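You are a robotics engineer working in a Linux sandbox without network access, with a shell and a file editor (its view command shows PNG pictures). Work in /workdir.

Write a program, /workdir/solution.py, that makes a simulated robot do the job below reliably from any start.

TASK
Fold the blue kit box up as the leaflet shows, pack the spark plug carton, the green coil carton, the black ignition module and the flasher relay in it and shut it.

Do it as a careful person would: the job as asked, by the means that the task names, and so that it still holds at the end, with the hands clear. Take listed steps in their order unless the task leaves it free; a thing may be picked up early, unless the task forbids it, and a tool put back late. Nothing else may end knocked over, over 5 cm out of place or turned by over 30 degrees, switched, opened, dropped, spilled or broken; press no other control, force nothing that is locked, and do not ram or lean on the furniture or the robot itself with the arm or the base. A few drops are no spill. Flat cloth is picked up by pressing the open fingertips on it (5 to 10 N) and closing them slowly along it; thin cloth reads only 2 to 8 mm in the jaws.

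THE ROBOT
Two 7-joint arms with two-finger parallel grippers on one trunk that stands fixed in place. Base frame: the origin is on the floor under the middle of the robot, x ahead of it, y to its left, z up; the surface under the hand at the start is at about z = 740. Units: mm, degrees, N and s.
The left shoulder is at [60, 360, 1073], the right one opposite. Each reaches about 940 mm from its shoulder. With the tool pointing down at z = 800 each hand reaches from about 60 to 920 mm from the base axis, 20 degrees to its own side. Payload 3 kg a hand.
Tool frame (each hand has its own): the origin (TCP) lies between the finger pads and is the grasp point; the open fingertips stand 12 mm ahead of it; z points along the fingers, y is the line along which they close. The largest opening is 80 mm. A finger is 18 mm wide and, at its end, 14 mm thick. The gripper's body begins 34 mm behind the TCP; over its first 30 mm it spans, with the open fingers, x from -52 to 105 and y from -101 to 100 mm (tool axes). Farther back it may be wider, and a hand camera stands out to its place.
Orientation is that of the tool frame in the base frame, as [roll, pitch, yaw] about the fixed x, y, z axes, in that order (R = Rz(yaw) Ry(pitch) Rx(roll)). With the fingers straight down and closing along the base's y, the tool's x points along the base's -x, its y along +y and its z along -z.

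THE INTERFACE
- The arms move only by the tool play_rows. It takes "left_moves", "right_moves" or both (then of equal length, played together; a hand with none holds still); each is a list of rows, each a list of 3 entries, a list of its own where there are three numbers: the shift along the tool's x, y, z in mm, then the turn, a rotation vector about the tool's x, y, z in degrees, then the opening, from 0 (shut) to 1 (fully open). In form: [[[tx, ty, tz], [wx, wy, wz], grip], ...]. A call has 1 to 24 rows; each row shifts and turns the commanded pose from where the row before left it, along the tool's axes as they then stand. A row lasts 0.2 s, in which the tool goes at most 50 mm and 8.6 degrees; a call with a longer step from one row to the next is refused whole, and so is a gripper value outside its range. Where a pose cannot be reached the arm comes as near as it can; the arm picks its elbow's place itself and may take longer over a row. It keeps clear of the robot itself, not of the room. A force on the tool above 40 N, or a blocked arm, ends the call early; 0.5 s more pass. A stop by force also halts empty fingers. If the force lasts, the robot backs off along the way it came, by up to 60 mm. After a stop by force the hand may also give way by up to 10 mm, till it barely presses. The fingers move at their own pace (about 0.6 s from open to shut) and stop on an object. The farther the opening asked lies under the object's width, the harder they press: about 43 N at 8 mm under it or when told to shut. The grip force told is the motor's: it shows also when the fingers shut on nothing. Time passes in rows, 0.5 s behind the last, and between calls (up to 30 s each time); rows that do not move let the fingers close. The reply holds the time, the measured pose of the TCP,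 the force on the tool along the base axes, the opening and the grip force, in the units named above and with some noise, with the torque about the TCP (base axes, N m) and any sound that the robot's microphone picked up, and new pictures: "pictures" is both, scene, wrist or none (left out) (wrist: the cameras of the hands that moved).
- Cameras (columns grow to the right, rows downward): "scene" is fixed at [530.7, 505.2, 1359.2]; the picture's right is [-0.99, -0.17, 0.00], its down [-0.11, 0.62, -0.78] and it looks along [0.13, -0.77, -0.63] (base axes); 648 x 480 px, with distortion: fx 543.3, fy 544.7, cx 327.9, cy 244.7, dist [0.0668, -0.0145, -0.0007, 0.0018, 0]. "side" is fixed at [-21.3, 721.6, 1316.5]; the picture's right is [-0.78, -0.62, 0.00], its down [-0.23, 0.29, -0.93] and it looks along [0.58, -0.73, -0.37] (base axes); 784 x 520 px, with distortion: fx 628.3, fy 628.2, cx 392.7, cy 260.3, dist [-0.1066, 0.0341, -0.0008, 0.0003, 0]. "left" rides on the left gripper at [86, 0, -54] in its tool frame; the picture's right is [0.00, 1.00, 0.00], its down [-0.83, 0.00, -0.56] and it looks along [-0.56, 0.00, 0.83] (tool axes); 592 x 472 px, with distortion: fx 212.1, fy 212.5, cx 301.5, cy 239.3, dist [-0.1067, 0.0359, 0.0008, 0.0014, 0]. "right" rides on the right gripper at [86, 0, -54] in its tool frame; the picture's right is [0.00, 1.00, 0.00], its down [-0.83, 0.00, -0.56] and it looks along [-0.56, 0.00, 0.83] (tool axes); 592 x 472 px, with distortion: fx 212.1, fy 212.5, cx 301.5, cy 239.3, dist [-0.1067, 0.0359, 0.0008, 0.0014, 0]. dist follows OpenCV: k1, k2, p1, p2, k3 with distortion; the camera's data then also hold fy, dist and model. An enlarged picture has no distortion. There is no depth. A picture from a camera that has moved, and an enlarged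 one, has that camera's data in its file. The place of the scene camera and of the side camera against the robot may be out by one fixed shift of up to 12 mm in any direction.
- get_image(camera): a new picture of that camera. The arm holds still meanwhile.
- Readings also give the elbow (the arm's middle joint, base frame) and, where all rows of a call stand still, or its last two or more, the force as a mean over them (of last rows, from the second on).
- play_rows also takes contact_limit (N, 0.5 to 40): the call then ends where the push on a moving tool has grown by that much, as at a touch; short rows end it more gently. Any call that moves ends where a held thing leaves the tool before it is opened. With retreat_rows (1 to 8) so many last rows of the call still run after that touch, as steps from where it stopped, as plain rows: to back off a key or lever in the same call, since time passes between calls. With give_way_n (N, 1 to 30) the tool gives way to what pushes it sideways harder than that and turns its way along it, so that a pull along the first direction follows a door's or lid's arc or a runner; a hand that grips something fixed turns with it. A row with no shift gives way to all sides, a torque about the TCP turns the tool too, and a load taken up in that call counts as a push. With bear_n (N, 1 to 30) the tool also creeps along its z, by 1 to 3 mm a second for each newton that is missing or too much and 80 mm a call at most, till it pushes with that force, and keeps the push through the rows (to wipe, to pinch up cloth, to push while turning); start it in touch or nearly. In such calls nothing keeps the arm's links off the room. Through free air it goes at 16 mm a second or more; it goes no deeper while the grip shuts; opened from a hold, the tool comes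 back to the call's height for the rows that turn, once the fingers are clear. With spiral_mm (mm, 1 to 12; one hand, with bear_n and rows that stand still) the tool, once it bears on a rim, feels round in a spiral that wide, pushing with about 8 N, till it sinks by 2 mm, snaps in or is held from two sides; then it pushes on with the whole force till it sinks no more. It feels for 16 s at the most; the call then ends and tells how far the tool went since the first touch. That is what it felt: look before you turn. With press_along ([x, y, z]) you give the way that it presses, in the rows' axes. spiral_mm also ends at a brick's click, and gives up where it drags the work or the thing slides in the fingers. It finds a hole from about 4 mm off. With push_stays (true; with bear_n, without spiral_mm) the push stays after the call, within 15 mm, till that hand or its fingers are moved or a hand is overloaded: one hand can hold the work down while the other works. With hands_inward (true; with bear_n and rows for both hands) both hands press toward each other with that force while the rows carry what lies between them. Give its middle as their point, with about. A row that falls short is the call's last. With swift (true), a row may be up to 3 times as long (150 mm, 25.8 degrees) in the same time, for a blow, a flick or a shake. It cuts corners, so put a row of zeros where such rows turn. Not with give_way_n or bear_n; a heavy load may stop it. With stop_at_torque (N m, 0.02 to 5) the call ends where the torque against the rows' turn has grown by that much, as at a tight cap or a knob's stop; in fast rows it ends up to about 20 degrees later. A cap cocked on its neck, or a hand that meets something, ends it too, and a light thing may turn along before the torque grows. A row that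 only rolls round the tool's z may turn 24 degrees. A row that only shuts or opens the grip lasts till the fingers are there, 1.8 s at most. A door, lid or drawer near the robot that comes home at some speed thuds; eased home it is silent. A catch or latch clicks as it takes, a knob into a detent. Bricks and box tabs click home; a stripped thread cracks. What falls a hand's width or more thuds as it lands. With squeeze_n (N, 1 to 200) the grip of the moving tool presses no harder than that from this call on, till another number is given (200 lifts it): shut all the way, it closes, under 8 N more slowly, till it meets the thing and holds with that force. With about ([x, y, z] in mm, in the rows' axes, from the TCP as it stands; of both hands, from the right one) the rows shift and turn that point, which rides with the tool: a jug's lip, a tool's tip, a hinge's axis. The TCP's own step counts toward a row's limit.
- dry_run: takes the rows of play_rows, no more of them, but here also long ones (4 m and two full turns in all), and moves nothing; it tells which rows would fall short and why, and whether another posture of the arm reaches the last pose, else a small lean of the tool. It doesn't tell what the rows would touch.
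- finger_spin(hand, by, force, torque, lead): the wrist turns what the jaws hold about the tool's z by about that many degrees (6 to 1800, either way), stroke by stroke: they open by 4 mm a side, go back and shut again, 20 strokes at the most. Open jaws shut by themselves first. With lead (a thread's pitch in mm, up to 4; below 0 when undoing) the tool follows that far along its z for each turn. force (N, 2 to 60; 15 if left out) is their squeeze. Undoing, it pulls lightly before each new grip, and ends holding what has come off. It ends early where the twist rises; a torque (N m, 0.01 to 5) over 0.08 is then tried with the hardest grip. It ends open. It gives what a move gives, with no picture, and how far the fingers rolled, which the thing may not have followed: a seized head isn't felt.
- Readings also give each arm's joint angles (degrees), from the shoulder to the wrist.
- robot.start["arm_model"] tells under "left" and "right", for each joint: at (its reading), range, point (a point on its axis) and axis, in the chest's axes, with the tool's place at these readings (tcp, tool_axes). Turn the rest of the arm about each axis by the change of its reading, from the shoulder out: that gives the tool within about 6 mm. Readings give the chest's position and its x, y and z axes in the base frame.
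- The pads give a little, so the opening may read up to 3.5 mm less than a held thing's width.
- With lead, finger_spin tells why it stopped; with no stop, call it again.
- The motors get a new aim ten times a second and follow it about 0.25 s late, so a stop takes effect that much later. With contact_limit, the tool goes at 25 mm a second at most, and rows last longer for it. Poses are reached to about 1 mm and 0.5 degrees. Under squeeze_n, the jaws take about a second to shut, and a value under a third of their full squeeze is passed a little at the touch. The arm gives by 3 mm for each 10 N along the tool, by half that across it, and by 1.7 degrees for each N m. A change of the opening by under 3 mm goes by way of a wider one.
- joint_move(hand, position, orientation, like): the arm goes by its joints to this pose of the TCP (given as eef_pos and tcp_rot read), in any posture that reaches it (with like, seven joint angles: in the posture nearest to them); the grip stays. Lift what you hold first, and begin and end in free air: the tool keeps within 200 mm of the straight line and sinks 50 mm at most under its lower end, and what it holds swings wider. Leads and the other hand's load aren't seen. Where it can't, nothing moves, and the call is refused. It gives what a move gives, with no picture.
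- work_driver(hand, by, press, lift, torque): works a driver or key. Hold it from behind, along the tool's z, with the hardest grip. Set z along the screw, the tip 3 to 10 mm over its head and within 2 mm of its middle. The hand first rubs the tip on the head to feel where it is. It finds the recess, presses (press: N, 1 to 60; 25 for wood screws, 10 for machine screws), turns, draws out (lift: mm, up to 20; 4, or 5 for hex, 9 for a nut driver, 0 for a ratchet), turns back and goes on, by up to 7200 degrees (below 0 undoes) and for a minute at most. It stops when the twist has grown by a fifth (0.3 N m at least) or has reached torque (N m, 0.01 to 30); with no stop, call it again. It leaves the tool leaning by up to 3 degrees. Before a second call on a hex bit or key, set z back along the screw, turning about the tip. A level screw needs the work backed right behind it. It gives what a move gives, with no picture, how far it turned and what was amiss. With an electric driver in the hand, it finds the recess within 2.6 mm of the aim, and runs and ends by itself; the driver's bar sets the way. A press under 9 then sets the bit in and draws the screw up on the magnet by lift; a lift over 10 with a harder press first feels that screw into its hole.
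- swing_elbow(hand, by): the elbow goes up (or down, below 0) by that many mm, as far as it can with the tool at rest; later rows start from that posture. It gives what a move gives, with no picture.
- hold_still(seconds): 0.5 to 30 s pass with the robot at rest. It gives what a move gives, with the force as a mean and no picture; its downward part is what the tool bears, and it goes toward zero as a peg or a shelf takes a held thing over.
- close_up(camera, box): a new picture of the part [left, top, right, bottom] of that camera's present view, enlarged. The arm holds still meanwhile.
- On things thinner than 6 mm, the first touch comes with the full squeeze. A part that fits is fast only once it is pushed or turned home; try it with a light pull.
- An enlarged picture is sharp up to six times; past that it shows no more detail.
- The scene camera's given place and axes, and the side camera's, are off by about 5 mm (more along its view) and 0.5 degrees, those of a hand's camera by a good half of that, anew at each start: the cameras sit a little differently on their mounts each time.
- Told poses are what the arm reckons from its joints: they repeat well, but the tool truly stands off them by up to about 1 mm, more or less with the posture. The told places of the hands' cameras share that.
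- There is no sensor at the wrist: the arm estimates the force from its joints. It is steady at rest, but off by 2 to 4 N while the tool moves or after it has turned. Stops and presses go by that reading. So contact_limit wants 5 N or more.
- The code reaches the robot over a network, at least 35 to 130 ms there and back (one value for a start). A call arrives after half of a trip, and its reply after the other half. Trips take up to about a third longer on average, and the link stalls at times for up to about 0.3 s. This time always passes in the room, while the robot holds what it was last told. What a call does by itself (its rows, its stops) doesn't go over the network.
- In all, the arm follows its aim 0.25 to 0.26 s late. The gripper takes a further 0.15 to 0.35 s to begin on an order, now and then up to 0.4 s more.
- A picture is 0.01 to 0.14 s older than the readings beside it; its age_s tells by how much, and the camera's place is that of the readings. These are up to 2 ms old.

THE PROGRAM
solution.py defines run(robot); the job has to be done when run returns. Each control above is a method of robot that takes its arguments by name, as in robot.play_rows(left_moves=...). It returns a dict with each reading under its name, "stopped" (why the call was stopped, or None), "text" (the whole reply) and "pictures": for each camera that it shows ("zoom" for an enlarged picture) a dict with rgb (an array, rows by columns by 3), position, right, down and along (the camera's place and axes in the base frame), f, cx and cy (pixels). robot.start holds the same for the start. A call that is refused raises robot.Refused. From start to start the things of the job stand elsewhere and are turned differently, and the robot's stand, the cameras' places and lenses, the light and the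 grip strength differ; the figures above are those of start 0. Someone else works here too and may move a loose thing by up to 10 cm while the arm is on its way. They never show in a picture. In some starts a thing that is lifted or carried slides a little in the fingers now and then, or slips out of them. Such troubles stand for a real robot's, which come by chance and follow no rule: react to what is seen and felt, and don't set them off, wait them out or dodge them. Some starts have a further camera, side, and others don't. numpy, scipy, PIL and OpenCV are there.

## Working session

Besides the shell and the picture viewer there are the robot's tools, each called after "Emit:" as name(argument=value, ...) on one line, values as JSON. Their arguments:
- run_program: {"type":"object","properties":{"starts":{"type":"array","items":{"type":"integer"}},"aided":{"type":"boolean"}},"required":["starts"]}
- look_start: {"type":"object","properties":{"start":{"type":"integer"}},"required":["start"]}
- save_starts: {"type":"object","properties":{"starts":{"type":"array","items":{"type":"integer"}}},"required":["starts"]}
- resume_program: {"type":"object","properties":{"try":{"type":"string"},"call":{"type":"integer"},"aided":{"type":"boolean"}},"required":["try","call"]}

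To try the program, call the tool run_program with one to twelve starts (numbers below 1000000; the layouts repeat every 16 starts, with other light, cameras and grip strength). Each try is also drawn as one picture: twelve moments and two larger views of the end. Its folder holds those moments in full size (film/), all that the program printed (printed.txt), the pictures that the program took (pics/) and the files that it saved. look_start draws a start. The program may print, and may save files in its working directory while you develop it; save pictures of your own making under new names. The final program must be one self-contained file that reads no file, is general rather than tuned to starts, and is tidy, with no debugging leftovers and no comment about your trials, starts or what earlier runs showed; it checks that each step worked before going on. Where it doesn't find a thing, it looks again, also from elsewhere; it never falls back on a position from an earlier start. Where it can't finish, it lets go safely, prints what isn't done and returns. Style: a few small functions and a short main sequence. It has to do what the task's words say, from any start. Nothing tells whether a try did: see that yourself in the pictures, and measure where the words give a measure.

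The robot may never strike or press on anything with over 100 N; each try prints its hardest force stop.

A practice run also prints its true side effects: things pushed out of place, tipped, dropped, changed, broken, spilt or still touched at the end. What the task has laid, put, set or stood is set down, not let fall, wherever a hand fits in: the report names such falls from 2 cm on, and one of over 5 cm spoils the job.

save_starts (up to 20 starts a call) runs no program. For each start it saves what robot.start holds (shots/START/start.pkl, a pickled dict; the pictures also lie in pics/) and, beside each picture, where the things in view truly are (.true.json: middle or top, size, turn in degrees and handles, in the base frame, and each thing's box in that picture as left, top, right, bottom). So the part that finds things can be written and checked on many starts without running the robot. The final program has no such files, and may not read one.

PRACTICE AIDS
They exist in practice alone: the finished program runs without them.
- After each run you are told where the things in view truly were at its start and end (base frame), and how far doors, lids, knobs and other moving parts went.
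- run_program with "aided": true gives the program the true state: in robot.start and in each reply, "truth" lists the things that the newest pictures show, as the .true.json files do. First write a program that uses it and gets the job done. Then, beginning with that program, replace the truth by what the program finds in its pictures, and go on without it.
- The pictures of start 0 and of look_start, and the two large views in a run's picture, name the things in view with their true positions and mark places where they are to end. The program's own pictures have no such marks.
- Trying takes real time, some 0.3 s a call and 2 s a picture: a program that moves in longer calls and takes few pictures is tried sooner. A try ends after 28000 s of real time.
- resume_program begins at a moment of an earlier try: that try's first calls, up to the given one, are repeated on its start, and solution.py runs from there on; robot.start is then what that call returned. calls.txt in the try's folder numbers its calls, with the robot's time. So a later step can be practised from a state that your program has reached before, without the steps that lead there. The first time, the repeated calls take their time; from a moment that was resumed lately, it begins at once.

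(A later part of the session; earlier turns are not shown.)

```bash
cd /workdir && cat src/b_model.py src/c_see.py
```

```text
# ---------------------------------------------------------------- the things

Panel = namedtuple('Panel', 'parent out hinge outline')  # hinge: the crease's distance along out
SIDES = {'near': 1, 'far': -1}


def trapezium(half0, y0, half1, y1):
    return [(-half0, y0), (half0, y0), (half1, y1), (-half1, y1)]


def blank_panels():
    """The blank as it lies flat, parents before their children."""
    panels = {
        'floor': Panel('table', Y, 0, trapezium(86, -74.5, 86, 74.5)),
        'front wall': Panel('floor', -Y, 74.5, trapezium(87, -74.5, 87, -127)),
        'wall top': Panel('front wall', -Y, 127, trapezium(85, -127, 85, -131.5)),
        'inner wall': Panel('wall top', -Y, 131.5, trapezium(84.5, -131.5, 81, -183.3)),
        'back wall': Panel('floor', Y, 74.5, trapezium(86, 74.5, 86, 127)),
        'lid': Panel('back wall', Y, 127, trapezium(83, 127, 83, 269)),
        'flap': Panel('lid', Y, 269, trapezium(78.5, 269, 67, 314))}
    for end, sign in SIDES.items():
        for name, parent, out, hinge, outline in (
                ('side', 'floor', sign * X, 86, [(86, -72), (138.5, -72), (138.5, 72), (86, 72)]),
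                ('front ear', f'{end} side', -Y, 72, [(88.3, -72), (137, -72), (137, -113), (127, -132.5), (88.3, -132.5)]),
                ('back ear', f'{end} side', Y, 72, [(88.3, 72), (137, 72), (137, 110), (127, 129), (88.3, 129)]),
                ('wing', 'lid', sign * X, 83, [(83, 132.5), (94, 135), (104, 141), (112, 149), (120, 161), (128, 182),
                                               (128, 247), (83, 265)])):
            panels[f'{end} {name}'] = Panel(parent, out, hinge, np.multiply(outline, (sign, 1)))
    return panels


def rim_points(outline, spacing=5):
    corners = np.c_[outline, np.full(len(outline), CARD / 2)]
    return np.concatenate([np.linspace(a, b, int(np.linalg.norm(b - a) / spacing) + 1, endpoint=False)
                           for a, b in zip(corners, np.roll(corners, 1, 0))])


PANELS = blank_panels()
RIMS = {name: rim_points(panel.outline) for name, panel in PANELS.items()}
RIM_OWNERS = np.repeat([*RIMS], [*map(len, RIMS.values())])


class Box:
    """The kit box: its pose (x, y, yaw) on the table and how far each crease is folded."""

    def __init__(self, pose, angles=None):
        self.pose = np.array(pose, float)
        self.angles = angles or dict.fromkeys(PANELS, 0.0)

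    def axes(self):
        return turn(Z, self.pose[2])

    def point(self, local):
        return np.asarray(local) @ self.axes().T + [*self.pose[:2], TABLE]

    def at(self, local, axes, contact=TIP * Z, gap=None, step=40):
        """The waypoint that brings the hand's contact point to a point of the box frame."""
        axes = self.axes() @ axes
        return Way(self.point(local) - axes @ contact, axes, gap, step)

    def holds(self, points, margin):
        local = (points - self.point((0, 0, 0))) @ self.axes()
        return self.angles['front wall'] > 70 and (np.abs(local[:, :2]) + margin < (85, 69)).all()

    def rims(self, eye):
        """Points round every panel, on the face that is turned to the eye."""
        frames, points = {'table': (self.axes(), self.point((0, 0, 0)))}, []
        for name, panel in PANELS.items():
            axes, origin = frames[panel.parent]
            crease = panel.hinge * panel.out + CARD / 2 * Z
            own = axes @ turn((panel.out[1], -panel.out[0], 0), self.angles[name])
            frames[name] = own, origin + (axes - own) @ crease
            rim = RIMS[name] @ own.T + frames[name][1]
            points.append(rim + CARD / 2 * np.sign(own[:, 2] @ (eye - rim[0])) * own[:, 2])
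        return np.concatenate(points)

    def on_outline(self, eye):
        """Which rim points stand against the background, seen from the eye."""
        rays = self.rims(eye) - eye
        cells = np.clip(rays[:, :2] / np.maximum(-rays[:, 2:], 1) * (eye[2] - TABLE) + 700, 5, 1395)
        shadow = np.zeros((1400, 1400), np.uint8)
        for name in PANELS:
            cv2.fillConvexPoly(shadow, cv2.convexHull(np.int32(cells[RIM_OWNERS == name] + 0.5)), 1)
        inner = cv2.erode(cv2.dilate(shadow, np.ones((5, 5))), np.ones((9, 9)))
        return map_coordinates(inner, cells.T[::-1], order=0) == 0


class Part:
    """A thing to pack. Its shapes (length, width, height, symmetry) are the ways it can rest."""

    def __init__(self, name, colour, shapes, slot):
        self.name, self.colour, self.shapes, self.slot = name, colour, shapes, slot
        self.shape, self.pose = shapes[0], None

    def rim(self, pose):
        """Points round the part's top, as high as the relay's pins if it is round."""
        corners = self.corners(pose)
        height = self.shape[2] + (10 if self.shape[3] < 90 else 2)
        return rim_points(corners[:len(corners) // 2, :2]) + (TABLE + height) * Z

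    def corners(self, pose, shape=None):
        length, width, height, symmetry = shape or self.shape
        if symmetry < 90:
            plan = [polar(width / 2, angle) for angle in range(0, 360, 30)]
        else:
            plan = trapezium(length / 2, -width / 2, length / 2, width / 2)
        corners = np.array([(*corner, z) for z in (0, height) for corner in plan])
        return corners @ turn(Z, pose[2]).T + [*pose[:2], TABLE]


def kit_parts():
    """The parts in packing order, each with its pose in the box frame."""
    return [Part('spark plug carton', 'red', [(88, 24, 24, 180)], (8, 44, 0)),
            Part('ignition module', 'grey', [(62, 37, 22, 180), (62, 22, 37, 180)], (3, -18, 90)),
            Part('flasher relay', 'any', [(30, 30, 32, 15), (33, 29, 27, 180)], (54, -19, 0)),
            Part('coil carton', 'green', [(45, 45, 45, 90)], (-52, -5, 0))]


# ---------------------------------------------------------------- seeing

COLOURS = {  # lowest and highest (warmth, greenness), once the light's cast is taken out
    'wood': ((0.125, -0.03), (0.25, 0.05)), 'card': ((-1, -0.08), (-0.14, 0.03)), 'grey': ((-0.06, -0.035), (0.07, 0.035)),
    'red': ((0.05, -1), (1, -0.1)), 'green': ((-1, 0.09), (1, 1))}


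class Room(namedtuple('Room', 'front wall end easel easel_from easel_to')):
    """The table's front edge (x), its two ends (y) and the foot of the leaflet's easel (x, y, y)."""

    def on_table(self, points, margin=0):
        x, y = points[..., 0], points[..., 1]
        beside_easel = (x < self.easel - margin) | (y < self.easel_from - margin) | (y > self.easel_to + margin)
        return (x > self.front + margin) & (y > self.wall + margin) & (y < self.end - margin) & beside_easel


def depth_in_blue(blueness):
    """Each pixel's signed distance from the edge of the blue, which is put halfway up the local contrast."""
    blueness, window = np.minimum(blueness, 0.25), np.ones((9, 9))
    level = np.clip((0.25 + cv2.erode(blueness, window)) / 2, 0.03, 0.16)
    blue = cv2.resize(blueness - level, None, fx=3, fy=3) > 0
    inside, outside = (cv2.distanceTransform(np.uint8(mask), cv2.DIST_L2, 5) for mask in (blue, ~blue))
    return cv2.resize(inside - outside, blueness.shape[::-1], interpolation=cv2.INTER_AREA) / 3


class View:
    """A new picture from a hand's camera, sorted by colour."""

    def __init__(self, hand):
        self.hand = hand
        self.picture = picture = hand.robot.get_image(camera=hand.name)['pictures'][hand.name]
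        self.eye = np.array(picture['position'], float)
        self.axes = np.c_[picture['right'], picture['down'], picture['along']]
        self.lens = np.array([[picture['f'], 0, picture['cx']], [0, picture.get('fy', picture['f']), picture['cy']], [0, 0, 1]])
        self.distortion = np.array(picture.get('dist', np.zeros(5)), float)
        rgb = cv2.GaussianBlur(picture['rgb'].astype(np.float32), (0, 0), 0.6) + 3
        self.ground, self.clear = self.trace(rgb.shape[:2])
        wood = rgb[self.clear & (np.abs(self.ground - WORK_AREA) < (150, 400)).all(2) & (rgb[..., 0] > 1.35 * rgb[..., 2])]
        if len(wood) > 5000:
            hand.gains = np.float32((0.42, 0.34, 0.24) / np.median(wood, axis=0))
        red, green, blue = cv2.split(rgb * hand.gains / (rgb @ hand.gains)[..., None])
        tint = cv2.merge([red - blue, green - (red + blue) / 2])
        self.maps = {name: cv2.inRange(tint, *bounds) // 255 for name, bounds in COLOURS.items()}
        things = cv2.morphologyEx(1 - self.maps['wood'] - self.maps['card'], cv2.MORPH_OPEN, np.ones((3, 3)))
        self.maps['any'] = cv2.morphologyEx(things, cv2.MORPH_CLOSE, np.ones((5, 5)))
        self.depth_in_card = depth_in_blue(blue - red)

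    def trace(self, shape):
        """Where each pixel looks on the table's plane, and which look down steeply and past the fingers."""
        pixels = np.float32(np.indices(shape)[::-1].transpose(1, 2, 0))
        flat = cv2.undistortPoints(pixels.reshape(-1, 1, 2), self.lens, self.distortion).reshape(pixels.shape)
        rays = np.dstack([flat, np.ones(shape)]) @ self.axes.T
        slope = rays[..., :2] / np.maximum(-rays[..., 2:], 1e-3)
        return self.eye[:2] + slope * (self.eye[2] - TABLE), (np.linalg.norm(slope, axis=2) < 2) & (flat[..., 1] < 0.24)

    def project(self, points):
        ray = ((points - self.eye) @ self.axes - self.hand.mount[:3]) @ turn(self.hand.mount[3:], 1)
        flat = np.clip(ray[..., :2] / np.maximum(ray[..., 2:], 1e-3), -3, 3)
        k1, k2, p1, p2, k3 = self.distortion
        rr = (flat ** 2).sum(-1, keepdims=True)
        bent = flat * (1 + rr * (k1 + rr * (k2 + rr * k3)) + 2 * flat @ [[p2], [p1]]) + rr * (p2, p1)
        return bent @ self.lens[:2, :2] + self.lens[:2, 2]

    def sample(self, image, points, beyond=0.0):
        return map_coordinates(image, np.moveaxis(self.project(points), -1, 0)[::-1], float, order=1, cval=beyond)

    def silhouette(self, *bodies):
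        """A mask of the pixels that these convex sets of points cover."""
        mask = np.zeros(self.clear.shape, np.uint8)
        for body in bodies:
            cv2.fillConvexPoly(mask, cv2.convexHull(np.int32(16 * np.clip(self.project(body), -999, 1999))), 1, shift=4)
        return mask

    def total(self, image, *bodies):
        mask = self.silhouette(*bodies)
        return cv2.mean(image, mask)[0] * cv2.countNonZero(mask)

    def edge_distance(self, points):
        """How many pixels the points lie inside (+) or outside (-) the blue card's outline."""
        return self.sample(self.depth_in_card, points, 99)


def table_grid(spacing, height=0):
    xs, ys = np.arange(430, 1000, spacing), np.arange(-780, 380, spacing)
    return np.stack(np.meshgrid(xs, ys, TABLE + height, indexing='ij'), -1)[:, :, 0]


def longest_run(flags, values):
    runs, count = label(flags)
    if not count:
        raise Trouble('the table does not look as expected')
    inside = values[runs == np.argmax(np.bincount(runs)[1:]) + 1]
    return inside[0], inside[-1]


def find_room(views):
    grid = table_grid(3)
    xs, ys = grid[:, 0, 0], grid[0, :, 1]
    wood, card = (np.max([view.sample(view.maps[name] * view.clear, grid) for view in views], 0) > 0.5 for name in ('wood', 'card'))
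    wall, end = longest_run((wood | card)[(xs > 550) & (xs < 800)].mean(0) > 0.2, ys)
    across = (ys > wall) & (ys < end)
    front, _ = longest_run(wood[:, across].mean(1) > 0.1, xs)
    first, last = longest_run(across & (wood[(xs > 890) & (xs < 930)].mean(0) < 0.3), ys)
    leaflet = ~(wood | card)[:, (ys > first) & (ys < last)]
    easel, _ = longest_run((xs > 780) & (leaflet.mean(1) > 0.15), xs)
    return Room(front, wall, end, easel - 5, first - 25, last + 25)


def misfit(distances, cap):
    """Rim points may lie hidden within the blue, so those outside it count for more."""
    return np.where(distances > 0, np.minimum(distances, cap), np.minimum(-distances, 2 * cap)).mean(-1)


def search_box(box, views):
    """Put the box at the pose, anywhere on the table, whose outline fits the pictures best."""
    shifts = table_grid(14)[5:30, 25:68].reshape(-1, 1, 3) - TABLE * Z
    shape, above, found = Box((0, 0, 0), box.angles), 9 * TABLE * Z, []
    outline = shape.rims(above)[shape.on_outline(above)][::4]
    for yaw in range(0, 360, 5):
        costs = sum(misfit(view.edge_distance(outline @ turn(Z, -yaw) + shifts), 10) for view in views)
        found.append((costs.min(), *shifts[costs.argmin(), 0, :2], yaw))
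    box.pose = np.array(min(found)[1:], float)


def scan_crease(box, views, name):
    """Set one crease to the angle at which the card covers the blue best, with its rims on the blue's edges."""
    def cost(angle, view):
        rims = Box(box.pose, {**box.angles, name: angle}).rims(view.eye)
        covered = view.total(blue[view], *[rims[RIM_OWNERS == panel] for panel in PANELS])
        return len(rims) * misfit(view.edge_distance(rims), 3) - covered / 4 + 0.15 * abs(angle - box.angles[name])
    blue = {view: np.clip(view.depth_in_card, -1, 1) for view in views}
    angles = np.arange(-30 if 'ear' in name else 0, 120, 2.5)
    box.angles[name] = min(angles, key=lambda angle: sum(cost(angle, view) for view in views))


def fit_outline(box, views, apply, spreads, scales):
    """Least squares on the card's outline; apply() sets the unknowns, which are expected within their spreads of 0."""
    def residuals(change, scale):
        apply(change * spreads)
        distances = np.concatenate([view.edge_distance(box.rims(view.eye)[shown[view]]) for view in views]) / scale
        return np.r_[distances / np.hypot(1, distances), change]
    change, shown = np.zeros(len(spreads)), {view: box.on_outline(view.eye) for view in views}
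    for scale in scales:
        change = least_squares(lambda values: residuals(values - 1, scale), change + 1, max_nfev=20).x - 1
    apply(change * spreads)


def fit_box(box, views, scales):
    """Refine the box's pose and its folded creases; what the pictures do not show stays as it was."""
    pose, folded = box.pose, {name: angle for name, angle in box.angles.items() if abs(angle) > 10}

    def apply(change):
        box.pose = pose + change[:3]
        box.angles.update({name: angle + more for (name, angle), more in zip(folded.items(), change[3:])})
    fit_outline(box, views, apply, np.r_[10, 10, 4, [5] * len(folded)], scales)


def fit_mount(hand, box, views):
    """Correct a camera's mounting so that its views of the flat blank agree with one another."""
    pose = box.pose

    def apply(change):
        box.pose, hand.mount = pose + change[:3], change[3:]
    fit_outline(box, views, apply, np.r_[10, 10, 4, [5] * 3, [0.5] * 3], (10, 4, 1.5))


def climb(score, start, steps):
    """The height and the place of a score's nearest peak."""
    best, height = np.array(start, float), score(start)
    for scale in (1, 0.5, 0.25, 0.1):
        while True:
            trials = best + scale * np.r_[np.diag(steps), -np.diag(steps)]
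            heights = [score(trial) for trial in trials]
            if max(heights) <= height:
                break
            best, height = trials[np.argmax(heights)], max(heights)
    return height, best


def find_part(part, evidence):
    """Fit a part's outline where its colour shows most. False if nothing there is like it."""
    def cover(pose, shape):
        return sum(view.total(image, part.corners(pose, shape)) for view, image in evidence.items())
    grid = table_grid(4, 0.7 * part.shape[2])
    colour = np.max([view.sample(view.maps[part.colour] * (image > 0.5), grid) for view, image in evidence.items()], 0)
    colour = cv2.GaussianBlur(colour, (0, 0), part.shape[0] / 12)
    if colour.max() < 0.04:
        return False
    middle = grid.reshape(-1, 3)[colour.argmax(), :2]
    fits = [(*climb(lambda pose: favour * cover(pose, shape), (*middle, yaw), (6, 6, 15)), shape)
            for shape, favour in zip(part.shapes, (1, 0.85)) for yaw in range(0, shape[3], 45)]
    _, pose, shape = max(fits, key=lambda fit: fit[0])
    if max(cv2.mean(image, view.silhouette(part.corners(pose, shape)))[0] for view, image in evidence.items()) < 0.4:
        return False
    part.pose, part.shape = pose, shape
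    return True


def find_parts(cell, views, wanted):
    """Those of the wanted parts that the views show; plain colours come first, and each part hides its pixels from the rest."""
    evidence = {}
    for view in views:
        sure = cell.room.on_table(view.ground, 4) | (view.maps['red'] + view.maps['green'] > 0)
        evidence[view] = cv2.blur(np.where(sure, 2.0 * view.maps['any'] - 1, 0.3 * view.maps['grey']) * view.clear, (3, 3))
    found = set()
    for part in sorted(cell.parts, key=lambda part: (part in wanted, ('green', 'red', 'grey', 'any').index(part.colour))):
        if part in wanted and find_part(part, evidence):
            found.add(part)
        if part.pose is not None:
            for view, image in evidence.items():
                image[cv2.dilate(view.silhouette(part.corners(part.pose)), np.ones((7, 7))) > 0] = 0
    return found
```

```bash
cd /workdir && cat src/d_handle.py
```

```text
# ---------------------------------------------------------------- keeping track

class Cell:
    """The two hands and all that is known of the table."""

    def __init__(self, robot):
        self.robot = robot
        self.left, self.right = self.hands = Hand(robot, 'left'), Hand(robot, 'right')
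        self.box, self.parts, self.room = Box(WORK_POSE), kit_parts(), None

    def loose(self):
        return [part for part in self.parts if part.pose is None or not self.box.holds(part.rim(part.pose), -6)]


def astray(box, views):
    """Does much of the box's supposed outline lie on bare table?"""
    rims = [box.rims(view.eye) for view in views]
    return max(np.mean((view.sample(view.maps['wood'], rim) > 0.5) & (view.edge_distance(rim) < -5))
               for view, rim in zip(views, rims)) > 0.06


def track(box, views, *creases):
    """Bring the box's pose and the named creases up to date; if that fails, search for it, and then doubt every crease."""
    known = box.angles
    for search, names in ((False, creases), (True, creases), (True, (*PANELS,)[1:])):
        seen = Box(box.pose, dict(known))
        if search:
            search_box(seen, views)
        fit_box(seen, views, (8, 4, 1.5) if search else (4, 1.5))
        for name in names * 2:
            scan_crease(seen, views, name)
        fit_box(seen, views, (2, 1))
        if not astray(seen, views):
            box.pose = seen.pose
            return known.update({name: seen.angles[name] for name in names})
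    raise Trouble('the box does not look as expected')


def look(box, hand, way, *creases):
    hand.travel(way._replace(gap=JAW), 90)
    hand.move(way)
    track(box, [View(hand)], *creases)


def withdraw(cell, lookouts=LOOKOUTS[0]):
    """Raise both hands to where their cameras see the whole table."""
    play({hand: hand.route(Way(np.array([*place, TABLE + 260]), tool(-X, 8), JAW), 110)
          for hand, place in zip(cell.hands, lookouts)}, roaming=True)


def survey(cell):
    """Find the box and the loose parts; from other places too if need be."""
    missing = set(cell.loose())
    for lookouts in LOOKOUTS:
        withdraw(cell, lookouts)
        views = [View(hand) for hand in cell.hands]
        with suppress(Trouble):
            cell.room = cell.room or find_room(views)
            track(cell.box, views)
            missing -= find_parts(cell, views, missing)
            if not missing:
                return None if lookouts is LOOKOUTS[0] else withdraw(cell)
    raise Trouble('cannot make out the ' + (' or the '.join(part.name for part in missing) or 'box'))


# ---------------------------------------------------------------- handling the parts

def hand_blocks(gap):
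    """Opposite corners, in tool axes, of the blocks that make up a hand."""
    blocks = [((-26, -104, -130), (26, 104, -34)), ((-53, -20, -88), (-26, 20, -44)), ((78, -18, -88), (112, 18, -48)),
              ((26, -8, -105), (80, 8, -70)), ((-50, -50, -260), (50, 50, -130))]
    for sign, (half, thick, start, end) in product((1, -1), ((14, 26, -34, -6), (9, 14, -6, TIP))):
        blocks.append(((-half, sign * gap / 2, start), (half, sign * (gap / 2 + thick), end)))
    return np.sort(blocks, axis=1)


def other_rims(cell, part):
    return np.concatenate([other.rim(other.pose) for other in cell.parts if other is not part])


def is_free(cell, way, part):
    """Is there room at this waypoint for a hand that is after the given part?"""
    room, blocks = cell.room, hand_blocks(way.gap)
    x, y, z = (np.array([corner for block in blocks for corner in product(*block.T)]) @ way.axes.T + way.place).T
    at_easel = (x > room.easel + 0.25 * (z - TABLE) - 5) & (y > room.easel_from) & (y < room.easel_to)
    if at_easel.any() or y.min() < room.wall + 7 or z.min() < TABLE + 3:
        return False
    rims = cell.box.rims(way.place)
    points = np.concatenate([rims[rims[:, 2] > TABLE + 8] - 3 * Z, other_rims(cell, part)])
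    points = ((points - way.place) @ way.axes)[:, None]
    return not ((points > blocks[:, 0] - 4) & (points < blocks[:, 1] + 4)).all(2).any()


def hand_for(cell, y):
    return cell.left if y > -150 else cell.right


def first_possible(cell, hand, part, choices):
    """Of (cost, waypoint) pairs, the cheapest waypoint that is free and in reach."""
    ways = (way for _, way in sorted(choices, key=lambda choice: choice[0]))
    return next((way for way in ways if is_free(cell, way, part) and hand.reaches(way)), None)


def plan_grasp(cell, hand, part, square):
    """A square grasp is upright and straight across the part's width, as the box's walls demand."""
    length, width, height, symmetry = part.shape
    place = np.r_[part.pose[:2], TABLE + max(22, height - 11)]
    leans, skews = ([0], [0]) if square else ((0, -10, 10, -20, 20, -30), (0, -15, 15, -30, 30))
    choices = []
    for lean, skew, heading in product(leans, skews, range(0, 360, symmetry if square else min(symmetry, 90))):
        span = width if heading % symmetry == 0 else length
        axes = tool(np.r_[polar(1, part.pose[2] + heading + skew), 0], lean)
        cost = abs(lean) + 1.5 * abs(skew) + span - width + hand.strain(axes) / 10
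        choices += [(cost - margin, Way(place, axes, span + margin + abs(skew) / 3)) for margin in (24, 12)]
    return first_possible(cell, hand, part, [choice for choice in choices if choice[1].gap <= JAW])


def pick(cell, hand, part, square):
    """Look at the part from close above until it stays where it was seen, then grip it."""
    settled = False
    for _ in range(5):
        grasp = plan_grasp(cell, hand, part, square)
        if grasp is None:
            raise Trouble(f'no room to grip the {part.name}')
        hand.travel(grasp, 120)
        if settled:
            break
        before = part.pose
        if part not in find_parts(cell, [View(hand)], cell.loose()):
            raise Trouble(f'the {part.name} is not where it was')
        settled = np.linalg.norm((part.pose - before)[:2]) < 12
    hand.move(Way(grasp.place + 30 * Z, step=20))
    if hand.move(grasp._replace(step=4), contact_limit=8):
        raise Trouble(f'the fingers met something beside the {part.name}')
    hand.grip(0, squeeze=35)
    if not part.shape[1] - 5 < hand.read('width') < (part.shape[1] + 7 if square else grasp.gap - 3):
        hand.grip(grasp.gap)
        raise Trouble(f'the {part.name} is not properly in the jaws')
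    hand.laden = True


def held_at(hand, part, x, y, heading, floor=0):
    """The waypoint, with the camera's side turned to that heading, at which a part that has just been gripped rests at x, y."""
    spin = turn(Z, heading - 180 - hand.roll(hand.axes))
    place = spin @ (hand.place - [*part.pose[:2], 0]) + [x, y, floor]
    return Way(place, spin @ hand.axes, min(JAW, hand.read('width') + 7))


def carried_pose(hand, part, way):
    """Where a part that has just been gripped will be when the hand is at the waypoint."""
    place = way.axes @ hand.axes.T @ ([*part.pose[:2], 0] - hand.place) + way.place
    return np.r_[place[:2], part.pose[2] + hand.roll(way.axes) - hand.roll(hand.axes)]


def clearance(cell, part, way):
    """How high the part has to be lifted to pass over what lies on its way."""
    points = np.concatenate([cell.box.rims(way.place), other_rims(cell, part)])
    distances = cdist(points[:, :2], np.linspace(part.pose[:2], way.place[:2], 30)).min(1)
    under_hand = 45 * (distances > 60) * (way.axes[2, 2] < -0.99)
    return np.max((points[:, 2] - under_hand)[distances < 140], initial=TABLE) - TABLE + 14


def put(cell, hand, part, way):
    """Carry the gripped part to the waypoint, lower it until it rests and let go."""
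    if way is None:
        raise Trouble(f'no room to set the {part.name} down')
    lift, pose = clearance(cell, part, way), carried_pose(hand, part, way)
    hand.move(Way(hand.place + lift * Z, step=15))
    hand.travel(way._replace(gap=0), hand.place[2] - TABLE)
    hand.move(Way(way.place + 8 * Z, step=5), Way(way.place - Z, step=2.5), contact_limit=6)
    hand.grip(way.gap)
    hand.laden, part.pose = False, pose
    hand.rise(110)


def work_zone(box):
    """A map, 1 mm to the cell, of where the card and the hands will sweep the table."""
    goal = Box(WORK_POSE)
    areas = [goal.point(np.c_[trapezium(half, start, half, end), [0] * 4])
             for half, start, end in ((175, -190, 378), (35, -262, 0), (253, 225, 290))]
    for share in np.linspace(0, 2, 41):
        areas.append(Box(on_the_way(box, min(share, 1), max(share - 1, 0)), box.angles).rims(2 * TABLE * Z))
    zone = np.zeros((1400, 1100), np.uint8)
    for area in areas:
        cv2.fillConvexPoly(zone, cv2.convexHull(np.int32(area[:, :2] + (0, 900))), 1)
    return cv2.dilate(zone, np.ones((19, 19)))


def in_zone(zone, points):
    return map_coordinates(zone, (points[:, 1] + 900, points[:, 0]), order=0).any()


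def parking_place(cell, hand, part):
    """The nearest waypoint that leaves the gripped part out of the way, with room for a square grasp."""
    zone, others, choices = cv2.dilate(work_zone(cell.box), np.ones((17, 17))), other_rims(cell, part)[:, :2], []
    for x, y, heading in product(range(530, 800, 15), range(-640, 260, 10), (90, 180, 270)):
        if zone[y + 900, x] or hand is not hand_for(cell, y) or np.hypot(x - 60, y - 360 * hand.side) > 755:
            continue
        way = held_at(hand, part, x, y, heading)
        rim = part.rim(carried_pose(hand, part, way))
        if in_zone(zone, rim) or not cell.room.on_table(rim, 12).all() or cdist(rim[:, :2], others).min() < 50:
            continue
        if is_free(cell, Way(way.place - 8 * Y + 8 * X, tool(np.r_[polar(1, heading), 0]), way.gap + 12), part):
            choices.append((np.linalg.norm(way.place - hand.place) + hand.strain(way.axes) / 3, way))
    return first_possible(cell, hand, part, choices)


def packing_place(cell, hand, part):
    """The waypoint that leaves the gripped part in the box, as near its own slot as there is room."""
    box, others, choices = cell.box, other_rims(cell, part)[:, :2], []
    for dx, dy, spin in product(range(-120, 121, 6), range(-90, 91, 6), (0, 90, 180, 270)):
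        x, y, _ = box.point((part.slot[0] + dx, part.slot[1] + dy, 0))
        if box.holds(np.array([[x, y, 0]]), 18):
            way = held_at(hand, part, x, y, box.pose[2] + part.slot[2] + spin, CARD)
            rim = part.rim(carried_pose(hand, part, way))
            if box.holds(rim, 6) and cdist([*rim[:, :2], (x, y)], others).min() > 6:
                choices.append((np.hypot(dx, dy) + spin % 180 / 3 + hand.strain(way.axes) / 100, way))
    return first_possible(cell, hand, part, choices)


def drag(hand, way, shift, force):
    """Press on something flat and slide it over the table."""
    hand.travel(way, 70)
    hand.move(Way(way.place + 18 * Z), Way(way.place + 3 * Z, step=8))
    hand.press(force)
    hand.move(Way(hand.place + np.r_[shift, 0], step=8), bear_n=force, press_along=(hand.axes.T @ -Z).tolist())
    hand.rise(70)


def pull_out(cell, hand, part):
    """Slide a part that no grasp can reach toward the middle of the table."""
    top = np.r_[part.pose[:2], TABLE + part.shape[2] + 2]
    choices = []
    for heading, lean in product((0, 180), (0, -10, 10, -20, 20, -30)):
        axes = tool(np.r_[polar(1, part.pose[2] + heading + 90), 0], lean)
        choices.append((abs(lean), Way(top - axes @ (9 * np.sign(lean), 0, TIP), axes, 25)))
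    way = first_possible(cell, hand, part, choices)
    if way is None:
        raise Trouble(f'cannot get at the {part.name}')
    across = way.axes[:2, 0] / np.linalg.norm(way.axes[:2, 0])
    drag(hand, way, 40 * across * np.sign(across @ (WORK_AREA - part.pose[:2])), 5)


def can_grasp(cell, part, square=False):
    return plan_grasp(cell, hand_for(cell, part.pose[1]), part, square) is not None


def relocate(cell, part, packing=False):
    """Bring a part one move nearer to being parked, or packed."""
    hand = hand_for(cell, part.pose[1])
    if packing and can_grasp(cell, part, square=True):
        pick(cell, hand, part, square=True)
        put(cell, hand, part, packing_place(cell, hand, part))
    elif can_grasp(cell, part):
        pick(cell, hand, part, square=False)
        put(cell, hand, part, parking_place(cell, hand, part))
    else:
        pull_out(cell, hand, part)
    survey(cell)


def clear_table(cell):
    """Move the loose parts out of the way of the folding."""
    for _ in range(8):
        zone = work_zone(cell.box)
        parts = [part for part in cell.loose() if in_zone(zone, part.rim(part.pose))]
        if not parts:
            return
        relocate(cell, max(parts, key=lambda part: (can_grasp(cell, part), part.shape[2])))
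    raise Trouble('parts still lie in the way')


# ---------------------------------------------------------------- placing the box

def on_the_way(box, slid, turned):
    """The box's pose once these shares of the shift and of the turn to the work pose are made; it swerves round the easel."""
    degrees = wrap(WORK_POSE[2] - box.pose[2])
    middle = box.point(MIDDLE) + slid * misplacement(box) - abs(degrees) / 5 * np.sin(np.pi * turned) * X
    yaw = box.pose[2] + turned * degrees
    return np.r_[(middle - turn(Z, yaw) @ MIDDLE)[:2], yaw]


def misplacement(box):
    return Box(WORK_POSE).point(MIDDLE) - box.point(MIDDLE)


def slide_blank(cell):
    """Slide the flat blank to where both hands reach it."""
    box = cell.box
    for _ in range(6):
        clear_table(cell)
        shift = misplacement(box)[:2]
        if np.linalg.norm(shift) < 25:
            return
        drag(cell.right, Way(box.point(MIDDLE) + (TIP + CARD) * Z, tool(-X), JAW), DRAG_GAIN * shift, 7)
        box.pose[:2] += shift
        survey(cell)
    raise Trouble('the blank will not slide into place')


def square_up(cell):
    """Take the box by an upright side and bring it to the work pose."""
    box, hand = cell.box, cell.right
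    for _ in range(4):
        clear_table(cell)
        degrees = wrap(WORK_POSE[2] - box.pose[2])
        if abs(degrees) < 5 and np.linalg.norm(misplacement(box)) < 18:
            return
        end = max(SIDES, key=lambda end: box.angles[f'{end} side'])
        outward, upward = polar(40, box.angles[f'{end} side'])
        point, axes = (SIDES[end] * (86 + outward), 0, upward), tool(Y if degrees > 0 else -Y)
        ways = [Box(on_the_way(box, share, share)).at(point, axes, 0 * Z, step=10) for share in np.linspace(0, 1, 13)]
        hand.travel(ways[0]._replace(gap=30), 90)
        hand.move(ways[0])
        hand.grip(0)
        hand.move(*ways, swing=4)
        hand.grip(30)
        box.pose = np.array(WORK_POSE, float)
        survey(cell)
    raise Trouble('the box will not turn into place')


def calibrate(cell):
    """Learn how each camera sits on its hand from three views of the flat blank."""
    for hand in cell.hands:
        views = []
        for camera_side, y, height in ((Y, 90, 110), (X, 40, 190), (-Y, -30, 110)):
            hand.travel(Box(WORK_POSE).at((0, y, height), tool(camera_side)))
            views.append(View(hand))
        withdraw(cell)
        fit_mount(hand, cell.box, views)
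        if astray(cell.box, views):
            hand.mount = np.zeros(6)
            raise Trouble('the views of the blank do not agree')
```

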